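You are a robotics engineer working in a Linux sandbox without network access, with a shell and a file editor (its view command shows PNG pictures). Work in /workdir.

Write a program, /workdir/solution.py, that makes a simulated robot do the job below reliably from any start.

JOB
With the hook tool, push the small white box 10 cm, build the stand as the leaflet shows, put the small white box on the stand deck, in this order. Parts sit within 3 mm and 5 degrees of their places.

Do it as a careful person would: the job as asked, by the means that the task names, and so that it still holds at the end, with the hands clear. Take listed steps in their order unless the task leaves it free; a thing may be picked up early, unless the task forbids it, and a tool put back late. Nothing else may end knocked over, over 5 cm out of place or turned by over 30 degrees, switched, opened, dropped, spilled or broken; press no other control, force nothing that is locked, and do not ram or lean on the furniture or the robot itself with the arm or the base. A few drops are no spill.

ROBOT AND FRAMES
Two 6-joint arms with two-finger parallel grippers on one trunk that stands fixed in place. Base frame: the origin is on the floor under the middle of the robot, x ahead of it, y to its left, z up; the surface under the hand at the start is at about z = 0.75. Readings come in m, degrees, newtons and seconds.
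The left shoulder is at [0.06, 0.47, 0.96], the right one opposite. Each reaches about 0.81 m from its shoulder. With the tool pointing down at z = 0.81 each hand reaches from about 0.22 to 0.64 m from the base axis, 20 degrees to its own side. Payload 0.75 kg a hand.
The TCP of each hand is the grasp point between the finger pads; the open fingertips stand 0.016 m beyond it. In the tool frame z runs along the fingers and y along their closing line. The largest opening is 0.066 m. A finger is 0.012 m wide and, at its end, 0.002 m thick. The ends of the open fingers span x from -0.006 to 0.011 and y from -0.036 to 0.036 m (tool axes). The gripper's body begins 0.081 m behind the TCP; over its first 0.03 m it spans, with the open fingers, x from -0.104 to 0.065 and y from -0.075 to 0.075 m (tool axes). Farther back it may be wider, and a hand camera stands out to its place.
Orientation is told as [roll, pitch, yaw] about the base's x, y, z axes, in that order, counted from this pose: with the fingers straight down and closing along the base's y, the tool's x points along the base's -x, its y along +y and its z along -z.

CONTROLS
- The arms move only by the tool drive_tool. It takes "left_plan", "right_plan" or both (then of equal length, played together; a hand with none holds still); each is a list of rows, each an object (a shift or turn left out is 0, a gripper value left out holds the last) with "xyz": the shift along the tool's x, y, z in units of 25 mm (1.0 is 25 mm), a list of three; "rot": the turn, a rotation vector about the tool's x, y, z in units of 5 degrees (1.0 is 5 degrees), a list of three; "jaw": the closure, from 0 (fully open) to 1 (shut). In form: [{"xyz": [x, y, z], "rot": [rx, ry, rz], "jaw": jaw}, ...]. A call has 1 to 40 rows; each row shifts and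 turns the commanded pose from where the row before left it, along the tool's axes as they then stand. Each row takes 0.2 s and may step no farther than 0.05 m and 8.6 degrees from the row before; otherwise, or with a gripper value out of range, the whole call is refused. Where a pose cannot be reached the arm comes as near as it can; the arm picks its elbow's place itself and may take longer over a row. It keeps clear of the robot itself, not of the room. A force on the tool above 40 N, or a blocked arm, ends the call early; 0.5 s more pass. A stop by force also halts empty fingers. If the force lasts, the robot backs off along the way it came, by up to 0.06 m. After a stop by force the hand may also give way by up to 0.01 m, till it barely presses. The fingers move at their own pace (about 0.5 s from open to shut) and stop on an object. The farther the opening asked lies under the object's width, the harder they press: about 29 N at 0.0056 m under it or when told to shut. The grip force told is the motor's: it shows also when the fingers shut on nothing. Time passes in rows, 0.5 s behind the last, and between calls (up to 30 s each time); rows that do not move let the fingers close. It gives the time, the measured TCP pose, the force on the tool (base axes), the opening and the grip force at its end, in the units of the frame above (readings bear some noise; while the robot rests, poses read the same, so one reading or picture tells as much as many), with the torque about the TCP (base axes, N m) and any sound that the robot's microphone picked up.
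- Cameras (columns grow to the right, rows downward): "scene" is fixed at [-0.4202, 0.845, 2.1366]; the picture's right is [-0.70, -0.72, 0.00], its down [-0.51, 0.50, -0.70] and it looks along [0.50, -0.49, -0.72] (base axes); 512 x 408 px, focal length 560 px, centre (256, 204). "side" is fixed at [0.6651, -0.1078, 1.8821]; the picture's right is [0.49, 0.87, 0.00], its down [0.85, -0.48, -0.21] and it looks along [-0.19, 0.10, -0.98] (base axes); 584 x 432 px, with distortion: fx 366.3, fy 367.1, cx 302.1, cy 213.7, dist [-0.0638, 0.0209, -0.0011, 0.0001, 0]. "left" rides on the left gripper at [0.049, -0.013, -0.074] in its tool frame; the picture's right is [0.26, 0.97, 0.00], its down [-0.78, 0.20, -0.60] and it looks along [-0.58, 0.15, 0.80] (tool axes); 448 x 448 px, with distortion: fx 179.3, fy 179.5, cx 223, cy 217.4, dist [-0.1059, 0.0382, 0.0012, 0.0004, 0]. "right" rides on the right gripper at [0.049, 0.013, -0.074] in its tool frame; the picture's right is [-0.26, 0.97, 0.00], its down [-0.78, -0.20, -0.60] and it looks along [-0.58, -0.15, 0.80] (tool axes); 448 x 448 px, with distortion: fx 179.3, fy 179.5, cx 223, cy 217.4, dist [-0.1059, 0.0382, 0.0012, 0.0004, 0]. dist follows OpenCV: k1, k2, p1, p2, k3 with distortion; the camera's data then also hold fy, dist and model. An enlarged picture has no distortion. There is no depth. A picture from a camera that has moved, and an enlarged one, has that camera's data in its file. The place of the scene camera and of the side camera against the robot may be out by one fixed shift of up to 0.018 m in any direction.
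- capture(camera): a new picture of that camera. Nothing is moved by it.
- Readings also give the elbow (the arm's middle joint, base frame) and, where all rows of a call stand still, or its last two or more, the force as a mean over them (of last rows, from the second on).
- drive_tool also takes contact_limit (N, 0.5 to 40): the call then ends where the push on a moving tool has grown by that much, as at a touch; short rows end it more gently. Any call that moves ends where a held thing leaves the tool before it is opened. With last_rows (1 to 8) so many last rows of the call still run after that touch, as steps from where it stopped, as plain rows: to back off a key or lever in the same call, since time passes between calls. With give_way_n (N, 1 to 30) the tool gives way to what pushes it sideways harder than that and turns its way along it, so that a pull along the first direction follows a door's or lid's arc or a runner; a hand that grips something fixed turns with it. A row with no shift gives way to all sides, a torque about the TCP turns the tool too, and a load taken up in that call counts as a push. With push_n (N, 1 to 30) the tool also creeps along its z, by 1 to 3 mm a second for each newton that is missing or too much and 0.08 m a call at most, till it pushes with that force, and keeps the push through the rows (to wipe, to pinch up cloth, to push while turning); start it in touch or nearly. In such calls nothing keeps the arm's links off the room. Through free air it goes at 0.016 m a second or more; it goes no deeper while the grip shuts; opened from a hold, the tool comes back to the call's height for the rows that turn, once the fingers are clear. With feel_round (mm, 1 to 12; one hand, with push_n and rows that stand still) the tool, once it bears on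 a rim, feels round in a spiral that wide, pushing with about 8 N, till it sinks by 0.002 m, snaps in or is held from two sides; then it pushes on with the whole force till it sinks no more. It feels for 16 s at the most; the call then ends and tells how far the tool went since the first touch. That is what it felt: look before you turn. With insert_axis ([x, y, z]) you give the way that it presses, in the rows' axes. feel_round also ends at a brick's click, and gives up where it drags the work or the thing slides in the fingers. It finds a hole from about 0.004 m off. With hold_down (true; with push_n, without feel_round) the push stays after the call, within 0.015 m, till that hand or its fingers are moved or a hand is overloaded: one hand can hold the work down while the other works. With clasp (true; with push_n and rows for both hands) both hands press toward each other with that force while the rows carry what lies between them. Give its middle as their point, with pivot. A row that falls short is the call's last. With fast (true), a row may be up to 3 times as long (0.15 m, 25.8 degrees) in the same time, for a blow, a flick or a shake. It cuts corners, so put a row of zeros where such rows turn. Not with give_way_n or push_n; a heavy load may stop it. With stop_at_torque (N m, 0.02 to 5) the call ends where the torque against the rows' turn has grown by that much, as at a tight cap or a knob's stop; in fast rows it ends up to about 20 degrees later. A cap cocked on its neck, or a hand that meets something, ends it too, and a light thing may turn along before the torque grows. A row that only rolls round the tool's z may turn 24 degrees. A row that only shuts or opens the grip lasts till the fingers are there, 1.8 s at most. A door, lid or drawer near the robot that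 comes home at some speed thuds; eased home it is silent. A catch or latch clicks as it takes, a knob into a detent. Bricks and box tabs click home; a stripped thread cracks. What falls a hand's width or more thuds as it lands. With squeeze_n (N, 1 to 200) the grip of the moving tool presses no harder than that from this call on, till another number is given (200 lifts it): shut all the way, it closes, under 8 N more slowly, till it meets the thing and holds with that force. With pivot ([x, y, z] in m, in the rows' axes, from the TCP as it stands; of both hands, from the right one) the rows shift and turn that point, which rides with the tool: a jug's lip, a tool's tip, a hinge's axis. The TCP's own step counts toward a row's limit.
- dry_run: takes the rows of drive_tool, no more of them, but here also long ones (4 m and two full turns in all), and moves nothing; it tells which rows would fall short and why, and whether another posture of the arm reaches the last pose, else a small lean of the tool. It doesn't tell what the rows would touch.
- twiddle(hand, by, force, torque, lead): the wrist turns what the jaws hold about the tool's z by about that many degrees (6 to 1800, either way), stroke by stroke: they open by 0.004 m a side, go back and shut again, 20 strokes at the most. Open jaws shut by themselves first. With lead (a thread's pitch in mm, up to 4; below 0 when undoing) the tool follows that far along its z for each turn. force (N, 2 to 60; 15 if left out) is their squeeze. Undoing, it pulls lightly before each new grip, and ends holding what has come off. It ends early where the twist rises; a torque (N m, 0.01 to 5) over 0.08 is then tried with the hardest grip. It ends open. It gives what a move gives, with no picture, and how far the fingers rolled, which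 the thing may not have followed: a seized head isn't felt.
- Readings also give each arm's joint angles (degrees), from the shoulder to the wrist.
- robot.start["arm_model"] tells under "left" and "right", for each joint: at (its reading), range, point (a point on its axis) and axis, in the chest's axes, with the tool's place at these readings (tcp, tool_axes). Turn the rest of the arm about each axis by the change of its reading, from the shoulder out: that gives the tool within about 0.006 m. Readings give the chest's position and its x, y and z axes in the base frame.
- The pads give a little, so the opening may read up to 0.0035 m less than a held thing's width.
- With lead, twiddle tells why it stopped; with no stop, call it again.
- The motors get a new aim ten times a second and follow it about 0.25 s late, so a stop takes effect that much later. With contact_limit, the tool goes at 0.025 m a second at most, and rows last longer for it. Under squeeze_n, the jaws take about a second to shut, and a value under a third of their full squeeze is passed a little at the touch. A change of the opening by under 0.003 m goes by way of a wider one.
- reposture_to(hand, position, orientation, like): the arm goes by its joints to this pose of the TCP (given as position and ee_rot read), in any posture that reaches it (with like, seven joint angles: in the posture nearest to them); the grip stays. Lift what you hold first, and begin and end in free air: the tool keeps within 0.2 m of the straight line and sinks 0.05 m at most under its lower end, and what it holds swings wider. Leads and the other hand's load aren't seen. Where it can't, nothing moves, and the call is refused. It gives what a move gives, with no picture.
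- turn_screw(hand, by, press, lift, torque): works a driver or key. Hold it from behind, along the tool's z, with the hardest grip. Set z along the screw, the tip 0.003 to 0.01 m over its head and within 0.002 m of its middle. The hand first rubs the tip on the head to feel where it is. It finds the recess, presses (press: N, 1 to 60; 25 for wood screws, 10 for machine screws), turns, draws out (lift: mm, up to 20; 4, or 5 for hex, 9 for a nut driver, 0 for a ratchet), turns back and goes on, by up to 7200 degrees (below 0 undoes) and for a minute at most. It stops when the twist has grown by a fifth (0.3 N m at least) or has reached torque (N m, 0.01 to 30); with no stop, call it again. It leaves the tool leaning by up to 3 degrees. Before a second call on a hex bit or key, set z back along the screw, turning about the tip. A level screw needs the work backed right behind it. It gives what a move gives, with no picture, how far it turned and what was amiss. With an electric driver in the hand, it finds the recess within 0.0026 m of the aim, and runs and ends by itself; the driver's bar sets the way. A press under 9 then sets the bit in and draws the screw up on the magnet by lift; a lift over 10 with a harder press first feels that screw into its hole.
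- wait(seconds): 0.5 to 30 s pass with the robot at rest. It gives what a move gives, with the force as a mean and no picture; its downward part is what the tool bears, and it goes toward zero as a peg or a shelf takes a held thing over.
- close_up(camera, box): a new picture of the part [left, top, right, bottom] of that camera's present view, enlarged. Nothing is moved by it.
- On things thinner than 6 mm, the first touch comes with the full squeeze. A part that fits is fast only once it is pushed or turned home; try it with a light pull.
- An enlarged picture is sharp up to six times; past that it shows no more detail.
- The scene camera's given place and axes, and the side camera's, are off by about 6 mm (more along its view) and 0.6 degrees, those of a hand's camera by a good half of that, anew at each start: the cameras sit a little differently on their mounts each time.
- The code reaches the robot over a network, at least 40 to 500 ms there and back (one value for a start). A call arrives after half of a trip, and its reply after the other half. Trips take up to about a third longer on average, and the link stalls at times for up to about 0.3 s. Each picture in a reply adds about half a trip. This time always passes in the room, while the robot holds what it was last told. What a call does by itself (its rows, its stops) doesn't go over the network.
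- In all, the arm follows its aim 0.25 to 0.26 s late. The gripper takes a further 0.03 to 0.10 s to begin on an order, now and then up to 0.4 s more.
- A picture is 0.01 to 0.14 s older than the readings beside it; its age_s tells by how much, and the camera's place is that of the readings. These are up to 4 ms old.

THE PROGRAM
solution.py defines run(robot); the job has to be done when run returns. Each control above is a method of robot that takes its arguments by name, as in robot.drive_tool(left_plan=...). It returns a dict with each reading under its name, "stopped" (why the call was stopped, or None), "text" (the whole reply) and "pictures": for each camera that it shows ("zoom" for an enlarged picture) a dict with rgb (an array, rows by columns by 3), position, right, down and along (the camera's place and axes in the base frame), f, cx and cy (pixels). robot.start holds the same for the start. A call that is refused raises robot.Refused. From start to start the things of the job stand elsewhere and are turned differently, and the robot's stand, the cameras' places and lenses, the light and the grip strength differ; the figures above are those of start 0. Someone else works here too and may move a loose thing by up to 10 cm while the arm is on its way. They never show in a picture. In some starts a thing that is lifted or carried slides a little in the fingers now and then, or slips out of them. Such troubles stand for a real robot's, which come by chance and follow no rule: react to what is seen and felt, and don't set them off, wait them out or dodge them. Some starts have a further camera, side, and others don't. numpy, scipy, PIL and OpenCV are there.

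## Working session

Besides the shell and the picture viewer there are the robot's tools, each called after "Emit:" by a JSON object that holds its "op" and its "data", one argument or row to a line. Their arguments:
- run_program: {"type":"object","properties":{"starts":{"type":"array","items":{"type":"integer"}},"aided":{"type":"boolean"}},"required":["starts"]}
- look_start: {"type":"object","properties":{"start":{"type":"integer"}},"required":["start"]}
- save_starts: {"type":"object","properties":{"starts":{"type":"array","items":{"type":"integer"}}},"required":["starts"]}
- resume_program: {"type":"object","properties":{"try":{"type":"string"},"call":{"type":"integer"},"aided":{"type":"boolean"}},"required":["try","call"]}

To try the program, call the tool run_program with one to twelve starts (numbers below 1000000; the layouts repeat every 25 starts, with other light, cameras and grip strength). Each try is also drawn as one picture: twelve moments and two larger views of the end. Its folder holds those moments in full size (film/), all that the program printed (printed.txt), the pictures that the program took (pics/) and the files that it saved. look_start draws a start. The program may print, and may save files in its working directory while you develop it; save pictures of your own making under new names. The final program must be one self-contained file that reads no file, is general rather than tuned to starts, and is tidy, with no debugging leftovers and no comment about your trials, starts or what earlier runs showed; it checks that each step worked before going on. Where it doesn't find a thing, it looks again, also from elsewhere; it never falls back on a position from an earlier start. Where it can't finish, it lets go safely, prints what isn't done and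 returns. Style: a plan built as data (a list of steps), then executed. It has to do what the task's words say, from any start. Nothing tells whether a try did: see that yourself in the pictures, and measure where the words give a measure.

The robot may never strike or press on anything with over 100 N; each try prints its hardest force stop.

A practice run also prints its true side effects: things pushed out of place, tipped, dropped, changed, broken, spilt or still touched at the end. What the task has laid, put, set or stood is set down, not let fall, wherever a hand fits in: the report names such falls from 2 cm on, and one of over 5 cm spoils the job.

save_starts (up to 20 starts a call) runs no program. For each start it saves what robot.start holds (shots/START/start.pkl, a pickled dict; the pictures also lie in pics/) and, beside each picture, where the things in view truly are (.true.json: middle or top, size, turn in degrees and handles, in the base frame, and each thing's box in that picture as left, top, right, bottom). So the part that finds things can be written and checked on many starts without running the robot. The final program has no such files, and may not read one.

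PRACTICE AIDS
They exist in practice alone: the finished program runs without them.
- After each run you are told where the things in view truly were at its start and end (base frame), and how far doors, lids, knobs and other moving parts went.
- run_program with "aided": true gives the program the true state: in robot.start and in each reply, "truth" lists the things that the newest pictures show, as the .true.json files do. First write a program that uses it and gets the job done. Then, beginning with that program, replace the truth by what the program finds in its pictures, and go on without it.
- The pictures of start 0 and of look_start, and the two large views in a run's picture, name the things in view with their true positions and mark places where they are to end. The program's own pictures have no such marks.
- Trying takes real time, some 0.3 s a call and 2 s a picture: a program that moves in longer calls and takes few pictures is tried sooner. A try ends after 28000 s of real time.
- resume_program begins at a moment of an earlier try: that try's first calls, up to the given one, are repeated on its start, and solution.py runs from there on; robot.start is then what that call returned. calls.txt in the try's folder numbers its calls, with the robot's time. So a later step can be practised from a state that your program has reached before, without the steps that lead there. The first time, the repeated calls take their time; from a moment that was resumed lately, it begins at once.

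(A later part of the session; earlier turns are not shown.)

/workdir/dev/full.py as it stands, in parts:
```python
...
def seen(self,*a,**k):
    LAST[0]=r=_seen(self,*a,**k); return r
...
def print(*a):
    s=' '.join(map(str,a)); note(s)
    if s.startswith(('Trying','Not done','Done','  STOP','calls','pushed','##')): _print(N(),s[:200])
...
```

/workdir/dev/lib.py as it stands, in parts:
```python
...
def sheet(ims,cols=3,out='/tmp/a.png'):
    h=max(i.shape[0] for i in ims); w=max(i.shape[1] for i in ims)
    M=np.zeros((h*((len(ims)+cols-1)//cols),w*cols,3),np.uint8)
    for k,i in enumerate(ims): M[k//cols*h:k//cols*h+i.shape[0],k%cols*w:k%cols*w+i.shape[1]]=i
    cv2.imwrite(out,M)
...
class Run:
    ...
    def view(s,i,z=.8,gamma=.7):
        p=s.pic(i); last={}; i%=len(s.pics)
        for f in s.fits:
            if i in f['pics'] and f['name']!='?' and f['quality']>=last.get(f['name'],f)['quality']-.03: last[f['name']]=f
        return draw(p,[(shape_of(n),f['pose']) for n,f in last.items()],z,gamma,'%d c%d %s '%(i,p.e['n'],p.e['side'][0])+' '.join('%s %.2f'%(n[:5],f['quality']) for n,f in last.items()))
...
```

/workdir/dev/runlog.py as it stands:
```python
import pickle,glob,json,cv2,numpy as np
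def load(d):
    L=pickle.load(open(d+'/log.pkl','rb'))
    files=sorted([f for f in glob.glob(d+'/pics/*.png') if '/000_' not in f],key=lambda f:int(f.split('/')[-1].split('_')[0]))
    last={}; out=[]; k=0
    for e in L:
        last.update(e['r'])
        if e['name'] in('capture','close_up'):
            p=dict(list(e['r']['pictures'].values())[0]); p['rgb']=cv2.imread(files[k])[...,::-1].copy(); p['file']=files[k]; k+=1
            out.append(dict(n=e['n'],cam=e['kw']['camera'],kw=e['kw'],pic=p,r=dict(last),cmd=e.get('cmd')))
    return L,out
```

```bash
cd /workdir; cut -c1-170 runs/016_start25/notes.txt | sed -n '14,200p' | grep -v "^[0-9]* took"
```

```text
42 adjust 12 misfit 0.65
45 adjust 13 misfit 0.64
48 adjust 14 misfit 0.66
48 == find the things (151 s)
51 p14 seek tray at [380.0 380.0]: 1
54 p15 sight l tray q0.89 s1.00 ok at [411.7 367.3 750.5] [0.0 0.1 94.8] d[2.4 0.0 -0.1] err[-5.3 0.3 -3.0] y-85 t0
57 p16 seek leg at [400.0 400.0]: 2
60 p17 sight l leg q0.87 s0.86 ok at [352.7 417.6 757.2] [1.8 1.4 0.1] d[-0.6 3.7 1.4] err[-4.4 2.4 1.3] y-85 t0
63 p18 seek leg at [400.0 400.0]: 2
66 p19 sight l leg q0.86 s0.82 ok at [362.2 313.8 756.0] [2.5 -0.7 -0.3] d[-0.1 2.6 -1.3] err[-4.3 1.2 0.1] y-85 t0
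69 p20 seek leg at [400.0 400.0]: 2
72 p21 sight l leg q0.87 s0.83 ok at [464.0 426.1 756.1] [2.1 -1.0 -0.1] d[0.0 3.0 0.6] err[-4.7 1.7 0.2] y-85 t0
75 p22 seek leg at [400.0 400.0]: 2
78 p23 sight l leg q0.88 s0.85 ok at [472.7 322.3 756.5] [1.8 -1.5 -0.0] d[1.3 5.1 1.7] err[-4.3 2.2 0.6] y-85 t0
81 p24 seek box at [660.0 300.0]: 0
84 p25 seek box at [730.0 250.0]: 0
87 p26 seek box at [500.0 250.0]: 1
90 p27 sight l box q0.82 s1.00 ok at [495.6 176.4 749.1] [0.3 -0.0 29.2] d[-1.1 0.1 -0.5] err[-4.4 1.2 -0.9] y-61 t0
93 p28 seek hook at [700.0 280.0]: 1
96 p29 sight l hook q0.87 s0.90 ok at [621.0 463.9 777.8] [-1.1 0.9 -87.2] d[0.7 -1.1 -0.8] err[-4.3 -0.1 2.1] y-87 t1
101 p30 seek leaflet at [720.0 -240.0]: 1
104 p31 sight r leaflet q0.77 s0.96 ok at [712.0 -302.2 752.9] [-0.1 -0.7 -89.6] d[-1.5 -0.5 1.7] err[-2.7 -0.1 -0.8] y-90 t0
107 p32 seek deck at [480.0 -300.0]: 1
110 p33 sight r deck q0.76 s1.00 ok at [542.7 -269.4 763.3] [3.3 6.0 27.5] d[-0.0 -0.6 -0.2] err[-3.3 2.6 1.2] y27 t7
113 p34 seek tray at [380.0 -380.0]: 1
116 p35 sight r tray q0.97 s0.79 ok at [419.0 -355.3 750.8] [-0.1 0.1 89.3] d[0.2 1.4 0.1] err[-2.0 2.7 -2.2] y-91 t0
119 p36 seek red post at [320.0 -240.0]: 2
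122 p37 sight r red post q0.97 s0.87 ok at [344.0 -295.2 753.3] [-0.5 -0.3 -0.0] d[-3.5 -2.8 3.7] err[-3.1 2.1 -0.7] y-91 t0
125 p38 seek green post at [320.0 -240.0]: 2
128 p39 sight r green post q0.93 s1.00 ok at [407.2 -164.2 748.7] [-0.5 0.2 -0.0] d[0.9 -2.2 0.6] err[-2.7 3.0 -0.8] y-47 t0
131 p40 seek blue post at [320.0 -240.0]: 1
134 p41 sight r blue post q0.09 s1.00 NO at [465.2 -91.6 761.9] [179.8 89.6 54.7] d[9.5 3.4 1.4] 
137 p42 seek blue post at [270.0 -250.0]: 0
140 p43 seek blue post at [500.0 -250.0]: 0
143 p44 seek blue post at [270.0 0.0]: 0
146 p45 seek blue post at [270.0 -500.0]: 2
149 p46 sight r blue post q0.95 s1.00 ok at [377.6 -507.5 749.4] [-0.1 0.5 -0.0] d[-0.3 -1.9 0.8] err[-0.3 2.5 -0.1] y-25 t0
149 == push the box with the hook (433 s)
154 p47 sight l box q0.91 s1.00 ok at [495.5 176.6 749.2] [0.3 0.2 29.1] d[-0.1 0.2 0.1] err[-4.3 1.5 -0.8] y-61 t0
157 p48 sight l hook q0.87 s1.00 ok at [620.5 463.8 777.5] [-1.5 0.9 -87.2] d[-0.4 -0.1 -0.3] err[-4.9 -0.3 1.1] y-87 t1
157 take hook l36 leeway 16
161 p49 sight l hook q0.99 s0.42 ok at [621.4 465.0 775.3] [-1.0 0.4 -87.3] d[0.9 1.2 -2.3] err[-4.3 0.8 1.4] y-87 t1
167 settle 2 nudges, miss [0.1 -0.4 -0.5 0.2 0.1 -0.3]
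170 p50 hold l hook q0.85 w39.3 [0.5 0.2 -0.3 0.1 0.6 -0.4] err[-4.5 0.5 2.2] y-88 t1
173 p51 hold l hook q0.88 w39.3 [1.0 -0.3 -1.2 -1.5 0.7 -0.4] err[-5.2 0.7 2.7] y-146 t26
174 p52 sight l box q0.37 s0.17 NO at [495.5 177.7 749.1] [0.3 0.3 30.3] d[0.0 1.1 -0.1] 
177 p53 sight r box q0.83 s1.00 ok at [495.6 176.6 748.9] [-0.2 0.2 29.0] d[0.2 0.0 -0.2] err[-4.3 1.8 -1.1] y-61 t0
182 settle 1 nudges, miss [0.9 0.2 -2.1 0.2 -0.1 -0.0]
185 settle 1 nudges, miss [1.5 -0.2 -2.1 0.3 0.1 0.2]
188 p54 sight l box q0.00 s0.00 NO at [495.6 176.6 748.9] [-0.2 0.2 29.0] d[0.0 0.0 0.0] 
191 p55 sight r box q0.08 s0.99 NO at [499.6 180.6 749.0] [-0.2 0.2 29.0] d[3.9 3.9 0.1] 
192 p56 sight r box q0.08 s0.99 NO at [499.4 179.3 749.0] [-0.2 0.2 29.1] d[3.7 2.7 0.0] 
197 p57 seek box at [495.7 176.8]: 1
200 p58 sight r box q0.81 s1.00 ok at [406.1 127.2 748.4] [-0.4 0.2 29.3] d[0.1 0.1 -0.4] err[-4.9 2.5 -1.6] y-61 t0
200 pushed 102.2
200 == lay the hook down (565 s)
205 p59 hold l hook q0.90 w39.3 [-0.9 0.2 0.9 1.5 -0.0 0.4] err[-4.8 -0.4 2.2] y-88 t2
212 settle 3 nudges, miss [-0.6 0.5 1.2 0.1 -0.1 0.2]
213 release hook at [620.2 463.7 776.9] [-1.4 0.9 -86.9] w39.3
219 p60 sight l hook q0.87 s0.90 ok at [621.0 463.6 777.3] [-1.0 0.8 -87.1] d[0.8 -0.1 0.4] err[-4.1 -0.4 1.8] y-88 t1
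219 == draw the base within reach (608 s)
222 p61 sight l base q0.90 s1.00 ok at [448.8 -14.4 750.5] [0.0 -0.1 16.0] d[-0.3 -0.1 0.5] err[-4.2 1.6 2.0] y16 t0
222 take base l96 leeway 20
226 p62 sight l base q0.83 s0.82 ok at [449.2 -13.7 749.8] [0.1 -0.1 16.1] d[0.4 0.6 -0.7] err[-3.8 2.2 1.3] y16 t0
238 settle 5 nudges, miss [1.7 1.4 0.8 -0.2 0.3 0.2]
240 release base at [353.1 -8.1 750.6] [-1.2 -1.0 17.6] w21.8
246 p63 sight l base q0.23 s1.00 NO at [355.1 -12.6 750.8] [-1.2 -1.0 19.3] d[1.9 -4.5 0.3] 
249 p64 sight l base q0.21 s1.00 NO at [354.0 -14.1 750.6] [-1.1 -1.0 18.0] d[0.9 -6.0 0.0] 
252 p65 seek base at [352.8 -7.9]: 1
255 p66 sight l base q0.92 s0.97 ok at [357.3 6.4 750.0] [0.1 -0.1 36.0] d[-0.3 0.7 0.3] err[-4.7 1.4 1.5] y36 t0
255 == make room round the base (684 s)
255 == press leg 1 into the base (684 s)
258 p67 sight l leg q0.78 s0.86 ok at [353.1 413.6 756.8] [-2.3 0.6 0.5] d[0.4 -4.0 -0.4] err[-4.5 1.1 0.9] y-85 t0
258 take leg l0 leeway 26
262 p68 sight l leg q0.83 s0.86 ok at [354.3 413.3 757.2] [-2.2 -1.2 0.9] d[1.2 -0.3 0.4] err[-4.5 0.7 1.3] y-85 t0
268 settle 2 nudges, miss [0.0 -0.2 -0.2 0.0 0.1 0.0]
271 p69 hold l leg q0.87 w16.5 [-1.0 0.3 -0.3 -0.1 -1.6 0.0] err[-5.2 1.7 1.3] y-85 t0
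275 p70 hold l leg q0.85 w16.5 [0.1 0.0 -0.0 0.1 -0.0 -0.0] err[-4.5 1.6 0.1] y99 t1
276 p71 sight l base q0.90 s0.55 ok at [357.6 6.5 749.8] [0.1 -0.1 36.0] d[0.2 0.1 -0.2] err[-4.4 1.5 1.3] y36 t0
281 p72 sight l base q0.88 s0.49 ok at [357.7 7.0 749.5] [0.2 -0.2 35.9] d[0.1 0.5 -0.3] err[-4.3 2.0 1.0] y36 t0
282 p73 hold l leg q0.83 w16.5 [-0.2 0.1 0.3 0.2 0.5 -0.0] err[-3.5 1.9 -0.3] y99 t1
290 settle 4 nudges, miss [-0.7 -0.2 -0.4 0.0 -0.1 0.1]
293   TEXT 293 heard: snap
293 press 4 dz 0.6 clicked True
294 press 2 dz 0.0 clicked True
294 release leg at [336.5 -53.6 763.8] [-0.7 -0.2 -174.3] w16.5
298 p74 sight l base q0.91 s0.63 ok at [356.9 6.7 749.5] [0.2 -0.2 35.7] d[-0.8 -0.3 -0.0] err[-4.1 1.6 1.0] y35 t0
299 p75 sight l leg q0.79 s0.86 ok at [334.9 -52.1 763.4] [-3.0 -1.5 -177.3] d[-0.5 1.8 -0.3] err[-5.0 1.9 -0.6] y99 t0
299 sits leg True dz 0.2 xy 3.0
299 == press leg 2 into the base (768 s)
302 p76 sight l leg q0.83 s0.82 ok at [362.2 314.0 756.1] [2.5 -0.6 -0.3] d[0.0 0.1 0.1] err[-4.2 1.3 0.2] y-85 t0
302 take leg l0 leeway 26
306 p77 sight l leg q0.85 s0.86 ok at [363.7 313.5 757.0] [1.4 -1.9 -0.7] d[1.5 -0.5 0.9] err[-3.6 1.6 1.1] y-85 t0
312 settle 2 nudges, miss [-0.5 -0.6 0.3 -0.0 -0.1 -0.1]
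315 p78 hold l leg q0.90 w16.5 [-0.6 0.3 -0.4 0.7 -1.6 -0.1] err[-3.9 1.3 1.3] y-86 t1
318 p79 hold l leg q0.86 w16.5 [0.2 -0.0 0.1 -0.2 -0.1 0.0] err[-4.2 1.3 0.1] y2 t1
319 p80 sight l base q0.90 s0.41 ok at [357.1 5.9 750.1] [0.2 -0.2 35.7] d[0.2 -0.8 0.5] err[-3.9 0.8 1.5] y35 t0
324 p81 sight l base q0.88 s0.41 ok at [356.8 6.5 749.7] [0.2 -0.1 35.6] d[-0.2 0.6 -0.3] err[-4.1 1.4 1.2] y35 t0
325 p82 hold l leg q0.86 w16.5 [-0.1 0.0 0.2 -0.0 0.3 -0.0] err[-4.4 1.8 0.4] y2 t0
335 settle 5 nudges, miss [1.0 -0.4 0.3 -0.0 0.1 0.1]
340 p83 sight l base q0.89 s0.40 ok at [357.1 6.8 749.8] [0.3 -0.1 35.7] d[0.3 0.3 0.0] err[-3.8 1.7 1.2] y35 t0
341 p84 hold l leg q0.86 w16.5 [0.0 -0.0 -0.1 -0.1 1.7 0.0] err[-4.1 2.4 0.2] y2 t1
345 settle 2 nudges, miss [0.9 -0.1 0.5 0.1 -0.2 0.1]
350 p85 sight l base q0.87 s0.41 ok at [356.8 6.7 749.7] [0.3 -0.1 35.6] d[-0.3 -0.1 -0.0] err[-4.2 1.7 1.2] y35 t0
351 p86 hold l leg q0.88 w16.5 [-0.0 -0.0 -0.1 0.0 1.8 0.0] err[-4.0 2.1 0.4] y2 t1
355 settle 2 nudges, miss [0.5 -0.1 0.1 -0.2 -0.1 -0.1]
360 p87 sight l base q0.91 s0.40 ok at [356.9 6.8 749.9] [0.3 -0.1 35.7] d[0.1 0.0 0.1] err[-4.1 1.7 1.3] y35 t0
361 p88 hold l leg q0.87 w16.5 [-0.1 0.0 0.1 -0.0 0.2 0.0] err[-4.5 2.5 -0.2] y2 t1
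365 settle 2 nudges, miss [-0.0 -0.4 0.3 -0.0 -0.2 0.2]
368   TEXT 368 heard: snap
368 press 4 dz 0.6 clicked True
369 press 2 dz 0.1 clicked True
369 release leg at [421.0 6.9 764.4] [0.0 -0.4 95.6] w16.5
373 p89 sight l base q0.90 s0.46 ok at [356.9 7.0 750.1] [0.3 -0.0 35.7] d[-0.0 0.2 0.2] err[-4.1 1.9 1.5] y36 t0
374 p90 sight l leg q0.80 s0.87 ok at [417.9 10.0 766.9] [0.6 -1.0 95.4] d[-2.9 2.9 2.3] err[-6.8 5.3 3.1] y2 t0
374 sits leg False dz 3.2 xy 5.0
377 p91 sight l leg q0.30 s0.99 NO at [413.3 5.7 766.5] [1.9 3.2 94.8] d[-4.4 -4.2 -0.3] 
380 p92 sight l leg q0.23 s1.00 NO at [423.4 19.5 772.6] [0.3 1.0 93.0] d[5.7 9.5 5.7] 
380 Trying to press leg 2 into the base: the leg doesn't sit at its place.
381 p93 sight l leg q0.31 s1.00 NO at [423.4 19.1 772.3] [-0.5 1.5 91.7] d[5.7 9.2 5.4] 
384 p94 sight l leg q0.32 s1.00 NO at [413.3 12.5 765.3] [0.1 -1.5 95.1] d[-4.4 2.6 -1.5] 
387 p95 seek leg at [418.2 9.3]: 1
390 p96 sight l leg q0.94 s0.78 ok at [420.7 6.4 763.6] [1.0 -0.1 -0.0] d[-3.2 4.2 2.8] err[-4.3 1.8 -0.3] y2 t0
390 take leg r0 leeway 24
396 p97 sight r leg q0.71 s0.84 ok at [419.7 2.7 764.0] [-3.2 1.5 -0.4] d[-1.0 -3.7 0.4] err[-4.3 0.8 0.1] y2 t0
404 settle 3 nudges, miss [1.2 -0.3 0.1 0.1 0.4 0.1]
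406   TEXT 406 heard: pop
407 p98 hold r leg q0.82 w16.5 [-1.2 -0.2 -0.1 0.4 -2.4 -0.1] err[-3.9 1.4 0.5] y1 t0
410 p99 hold r leg q0.80 w16.5 [0.1 0.0 -0.0 -0.1 -0.0 0.0] err[-4.8 2.3 0.6] y-23 t1
411 p100 sight r base q0.87 s0.49 ok at [357.9 4.0 751.2] [0.3 -0.2 33.0] d[1.0 -3.0 1.1] err[-3.1 1.9 2.7] y33 t0
416 p101 sight r base q0.20 s0.63 NO at [367.2 2.4 750.3] [0.3 -0.2 33.6] d[9.3 -1.6 -0.9] 
417 p102 hold r leg q0.86 w16.5 [-0.0 -0.0 0.1 -0.1 0.2 0.0] err[-4.1 0.9 0.2] y-26 t0
425 settle 4 nudges, miss [0.9 -0.3 0.7 -0.0 -1.3 0.0]
430 p103 sight r base q0.14 s0.59 NO at [366.2 0.5 750.4] [0.3 -0.2 35.6] d[8.4 -3.5 -0.8] 
431 p104 hold r leg q0.87 w16.5 [0.0 -0.0 -0.1 -0.1 -0.1 0.0] err[-5.1 1.5 0.4] y-27 t1
441 settle 5 nudges, miss [-0.2 -0.3 -1.9 -0.0 -0.9 0.1]
446 p105 sight r base q0.23 s0.53 NO at [366.2 -2.1 750.3] [0.3 -0.2 37.6] d[8.3 -6.1 -0.9] 
449 p106 sight l base q0.07 s1.00 NO at [364.1 3.5 750.4] [0.3 -0.2 33.3] d[6.2 -0.4 -0.8] 
450 p107 sight l base q0.06 s1.00 NO at [363.5 1.1 750.5] [0.3 -0.2 39.0] d[5.6 -2.8 -0.7] 
453 p108 hold r leg q0.86 w16.5 [-0.1 -0.0 -0.1 -0.2 2.7 0.0] err[-3.6 2.0 0.4] y-27 t2
463 settle 5 nudges, miss [3.5 -0.5 2.0 -0.1 -1.6 -0.2]
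468 p109 sight r base q0.19 s0.53 NO at [366.8 1.2 750.4] [0.3 -0.2 36.5] d[9.0 -2.7 -0.8] 
469 p110 hold r leg q0.86 w16.5 [0.1 -0.0 -0.0 -0.1 -2.0 -0.0] err[-4.0 1.5 -0.0] y-28 t2
473 settle 2 nudges, miss [1.3 -0.5 -1.6 -0.1 -1.7 -0.0]
478 p111 sight r base q0.20 s0.59 NO at [368.9 3.4 750.4] [0.3 -0.2 32.3] d[11.0 -0.5 -0.8] 
479 p112 hold r leg q0.90 w16.5 [0.1 0.0 -0.1 -0.0 -0.1 -0.0] err[-3.9 1.1 0.8] y-28 t1
487 settle 4 nudges, miss [0.9 0.2 -0.2 -0.1 -1.0 -0.1]
492 p113 sight r base q0.15 s0.53 NO at [366.8 -1.4 750.4] [0.3 -0.2 37.0] d[8.9 -5.4 -0.8] 
495 p114 sight l base q0.05 s1.00 NO at [363.3 2.1 750.4] [0.3 -0.2 35.8] d[5.4 -1.9 -0.8] 
496 p115 sight l base q0.07 s1.00 NO at [365.4 1.7 750.3] [0.3 -0.2 36.0] d[7.5 -2.2 -0.9] 
499 p116 hold r leg q0.86 w16.5 [-0.2 -0.0 -0.1 -0.0 4.4 0.0] err[-4.3 1.7 0.0] y-28 t4
509 settle 5 nudges, miss [2.2 -0.1 1.2 -0.2 -1.9 -0.2]
514 p117 sight r base q0.19 s0.52 NO at [360.1 12.5 750.5] [0.4 -0.2 31.8] d[2.3 8.6 -0.7] 
515 p118 hold r leg q0.82 w16.5 [-0.0 -0.0 0.0 -0.0 0.2 0.0] err[-4.3 1.7 0.1] y-29 t0
521 settle 3 nudges, miss [1.5 -0.3 -1.4 -0.0 -2.0 -0.0]
526 p119 sight r base q0.14 s0.52 NO at [367.2 -2.6 750.5] [0.3 -0.2 38.9] d[9.3 -6.5 -0.7] 
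527 p120 hold r leg q0.86 w16.5 [-0.3 -0.1 0.6 0.2 -0.9 -0.0] err[-3.8 2.0 -1.7] y-29 t1
537 settle 5 nudges, miss [1.7 -0.5 0.3 0.2 -0.4 -0.2]
540 press 4 dz -3.1 clicked False
541 press 8 dz -2.8 clicked False
542 press 12 dz -3.0 clicked False
543 press 18 dz -3.5 clicked False
543 Trying to press leg 2 into the base: the leg doesn't click.
547 p121 hold r leg q0.73 w16.5 [-1.0 0.0 -2.0 -0.0 0.0 -0.0] err[-3.4 0.5 0.1] y11 t9
558 settle 5 nudges, miss [1.2 1.4 0.8 -1.2 0.2 0.7]
559 release leg at [428.4 -45.1 749.8] [-0.0 -0.3 15.1] w16.5
565 p122 sight r leg q0.17 s1.00 NO at [428.3 -43.7 732.3] [0.8 1.3 14.9] d[-0.1 1.4 -17.5] 
568 p123 sight r leg q0.15 s1.00 NO at [429.5 -36.3 730.9] [3.3 0.6 15.6] d[1.2 8.8 -18.8] 
571 p124 seek leg at [428.2 -45.1]: 1
574 p125 sight r leg q0.77 s1.00 ok at [428.6 -36.1 759.6] [-179.8 88.9 88.0] d[-0.2 -0.2 1.7] err[-2.8 1.8 -0.1] y-3 t90
574 take leg r4 leeway 16
578 p126 sight r leg q0.56 s1.00 NO at [428.4 -37.0 760.2] [-178.9 89.6 88.6] d[-0.2 -0.9 0.7] 
578 Trying to press leg 2 into the base: the leg isn't seen where it was.
581 p127 sight r leg q0.89 s1.00 ok at [426.7 -37.1 760.1] [179.8 89.5 87.8] d[-1.9 -0.9 0.5] err[-4.6 0.8 0.8] y-3 t90
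581 take leg r4 leeway 16
585 p128 sight r leg q0.60 s1.00 NO at [428.7 -37.1 760.6] [-179.5 89.7 88.1] d[2.0 -0.1 0.5] 
585 Trying to press leg 2 into the base: the leg isn't seen where it was.
588 p129 sight r leg q0.87 s1.00 ok at [427.2 -36.7 760.1] [178.4 89.6 86.3] d[0.4 0.3 0.0] err[-4.2 1.2 0.9] y-3 t90
588 take leg r4 leeway 16
592 p130 sight r leg q0.54 s1.00 NO at [428.7 -37.0 761.2] [22.0 90.0 -71.5] d[1.5 -0.3 1.1] 
592 Trying to press leg 2 into the base: the leg isn't seen where it was.
595 p131 sight r leg q0.89 s1.00 ok at [427.2 -37.7 760.0] [177.8 89.5 85.4] d[-0.0 -1.0 -0.1] err[-4.4 0.2 0.7] y-3 t90
```

```bash
cd /workdir; cat > dev/v.py <<'EOF'
import sys; sys.path.insert(0,'/workdir/dev')
from lib import *
r=Run(sys.argv[1]); I=[int(a) for a in sys.argv[2:]]
sheet([r.view(i,.8) for i in I],4 if len(I)>6 or len(I)==4 else 3)
EOF
python dev/v.py 016_start25 81 90 91 100 101 106 121 126; python - <<'EOF'
import sys; sys.path.insert(0,'/workdir/dev')
from lib import *
r=Run('016_start25')
for i in (100,101,103,106,114,119,122,125):
    print(i,[(t['centre'],t['yaw'],t['tilt']) for t in r.pics[i]['truth'] if t['name']=='stand base' and 'centre' in t])
EOF
```

```text
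100 [([0.361, 0.002, 0.764], 33.0, 0)]
101 [([0.361, 0.002, 0.764], 33.0, 0)]
103 [([0.361, 0.002, 0.764], 33.0, 0)]
106 [([0.361, 0.002, 0.764], 33.0, 0)]
114 [([0.361, 0.002, 0.764], 33.0, 0)]
119 [([0.361, 0.002, 0.764], 33.0, 0)]
122 [([0.36, -0.002, 0.764], 31.0, 0)]
125 [([0.36, -0.002, 0.764], 31.0, 0)]
```

View /tmp/a.png

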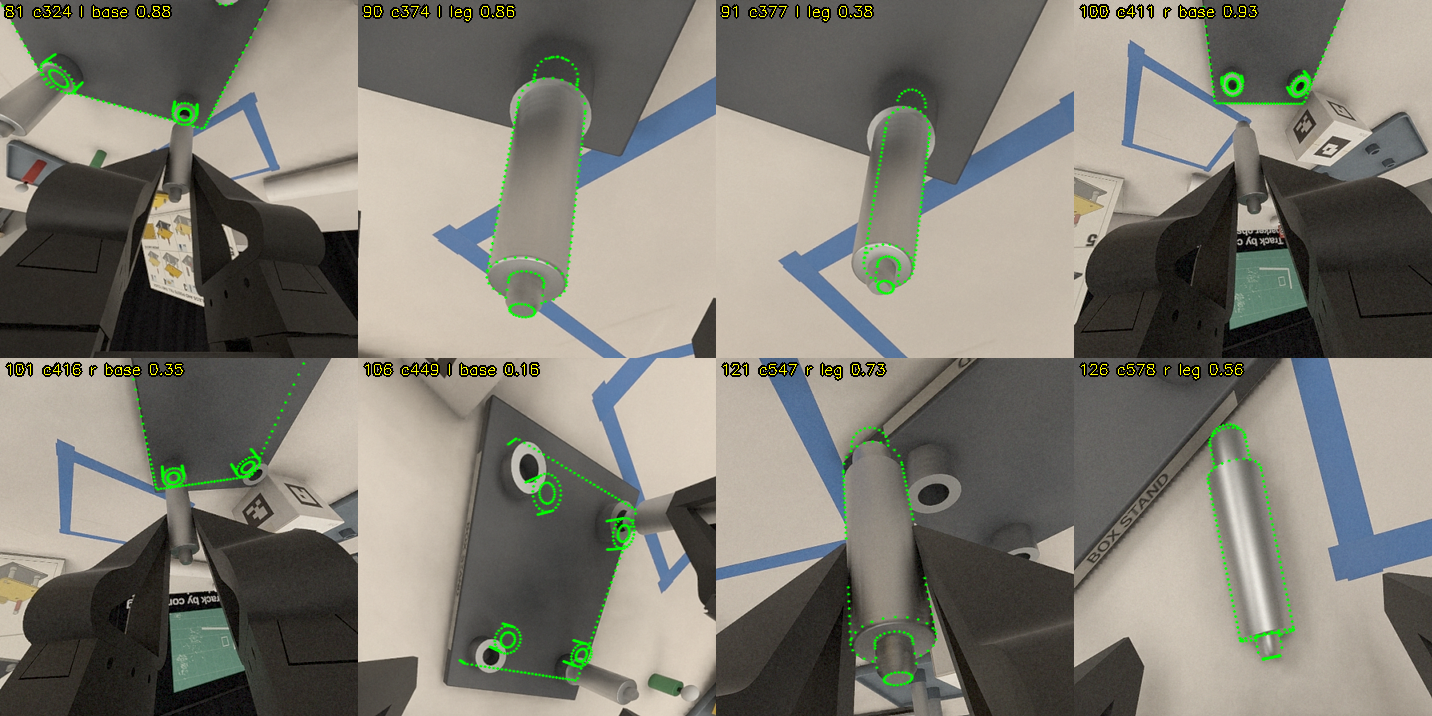

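```bash
cd /workdir; python - <<'EOF'
import sys; sys.path.insert(0,'/workdir/dev')
from lib import *
for n in (25,27,28,37):
    r=Run('016_start%d'%n); seen={}
    for f in r.fits:
        d=np.linalg.det(f['pose'][:3,:3])**(1/3)
        if abs(d-1)>.002 and f['pics'][0]>seen.get(f['name'],-9)+6: print(n,f['name'],'pic',f['pics'][0],'call',r.pics[f['pics'][0]]['n'],'scale %.3f'%d,end=' | ')
        if abs(d-1)>.002: seen[f['name']]=f['pics'][0]
    print()
EOF
awk '$1>150 && $1<250' runs/016_start28/notes.txt | cut -c1-150
```

```text
25 leg pic 90 call 374 scale 0.993 | 25 base pic 100 call 411 scale 0.993 | 25 leg pic 120 call 527 scale 1.003 | 
27 leg pic 89 call 374 scale 0.996 | 27 base pic 94 call 392 scale 0.996 | 27 leg pic 112 call 498 scale 0.993 | 
28 base pic 100 call 403 scale 0.997 | 28 leg pic 103 call 419 scale 0.969 | 
37 leg pic 88 call 357 scale 0.994 | 37 base pic 93 call 377 scale 0.995 | 37 leg pic 113 call 481 scale 0.997 | 37 base pic 168 call 688 scale 0.973 | 37 deck pic 201 call 836 scale 0.998 | 37 red post pic 202 call 837 scale 0.987 | 
152 p46 seek blue post at [500.0 0.0]: 2
155 p47 sight l blue post q0.00 s0.60 NO at [602.4 99.1 751.5] [-1.3 -0.0 0.1] d[-1.2 4.4 -0.3] 
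158 p48 sight l blue post q0.22 s1.00 NO at [606.8 94.4 761.4] [179.9 89.7 178.6] d[1.8 -0.5 0.5] 
163 p49 seek blue post at [500.0 -500.0]: 1
166 p50 sight r blue post q0.84 s1.00 ok at [446.1 -494.5 746.9] [-0.5 0.5 -0.0] d[2.5 1.1 -4.8] err[-4.7 -5.3 -2.6] y-102 t0
166 == push the box with the hook (418 s)
171 p51 sight l box q0.80 s1.00 ok at [557.4 166.6 749.9] [0.1 0.2 45.3] d[-0.4 0.1 -0.2] err[3.6 -7.3 -0.1] y46 t0
174 p52 sight l hook q0.86 s0.92 ok at [714.3 403.2 778.6] [-1.4 1.0 -80.4] d[-0.7 -1.3 2.2] err[3.2 -12.5 1.9] y-80 t1
174 take hook l51 leeway 4
178 p53 sight l hook q0.72 s0.53 ok at [713.7 403.0 776.0] [-0.9 0.8 -79.8] d[-0.6 -0.2 -2.5] err[4.6 -11.5 0.9] y-80 t1
182 settle 1 nudges, miss [-0.3 0.4 0.3 -0.1 -0.2 0.3]
183 took w45.4
185 p54 hold l hook q0.81 w45.4 [2.7 0.2 -3.8 3.1 -1.2 -1.4] err[-2.4 -11.7 16.1] y-80 t2
188 p55 hold l hook q0.45 w45.4 [-0.0 -0.0 0.0 -0.0 -0.0 -0.0] err[-6.7 -9.0 18.1] y-40 t20
188 Trying to push the box with the hook: it isn't clear how the hook is held.
190 p56 sight l box q0.41 s0.22 NO at [558.6 165.1 749.8] [0.0 0.2 43.1] d[1.1 -1.6 -0.1] 
193 p57 sight r box q0.92 s1.00 ok at [559.2 165.5 749.8] [0.0 0.6 45.1] d[1.7 -1.1 -0.1] err[5.5 -8.2 -0.2] y46 t0
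199 p58 hold l hook q0.84 w45.2 [1.6 -0.0 -3.0 0.1 -2.8 -0.5] err[4.8 2.6 23.8] y-147 t13
200 p59 sight l box q0.00 s0.00 NO at [559.2 165.5 749.8] [0.0 0.6 45.1] d[0.0 0.0 0.0] 
203 p60 sight r box q0.93 s1.00 ok at [559.1 166.5 749.5] [0.1 0.8 45.2] d[-0.1 1.0 -0.3] err[5.4 -7.2 -0.5] y46 t0
208 settle 1 nudges, miss [-2.0 -0.6 -1.7 -0.0 -0.6 -0.6]
213 settle 2 nudges, miss [-1.3 0.4 -1.8 -0.0 -0.3 0.3]
216 p61 sight l box q0.00 s0.00 NO at [559.1 166.5 749.5] [0.1 0.8 45.2] d[0.0 0.0 0.0] 
219 p62 sight r box q0.11 s1.00 NO at [565.3 156.8 749.5] [0.1 0.8 32.0] d[6.2 -9.7 0.0] 
220 p63 sight r box q0.12 s1.00 NO at [565.6 156.4 749.6] [0.1 0.8 32.0] d[6.5 -10.1 0.1] 
225 p64 seek box at [559.4 166.8]: 1
228 p65 sight r box q0.78 s1.00 ok at [467.3 114.9 750.0] [0.2 0.1 31.7] d[-0.3 -0.1 0.9] err[3.4 -6.1 -0.0] y33 t0
228 pushed 105.7
228 == lay the hook down (560 s)
233 p66 hold l hook q0.67 w45.2 [-5.0 -0.0 7.1 -2.2 3.6 1.2] err[4.6 -10.2 6.6] y-79 t6
240 settle 3 nudges, miss [0.5 0.3 0.4 -0.0 -0.1 0.6]
241 release hook at [697.9 403.9 778.4] [-1.3 -0.0 -79.8] w45.2
247 p67 sight l hook q0.86 s0.92 ok at [696.8 402.0 778.9] [-1.6 0.7 -80.0] d[-1.1 -1.9 0.5] err[2.1 -12.9 3.3] y-79 t1
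247 == draw the base within reach (602 s)<stdin>:6: RuntimeWarning: invalid value encountered in scalar power
```

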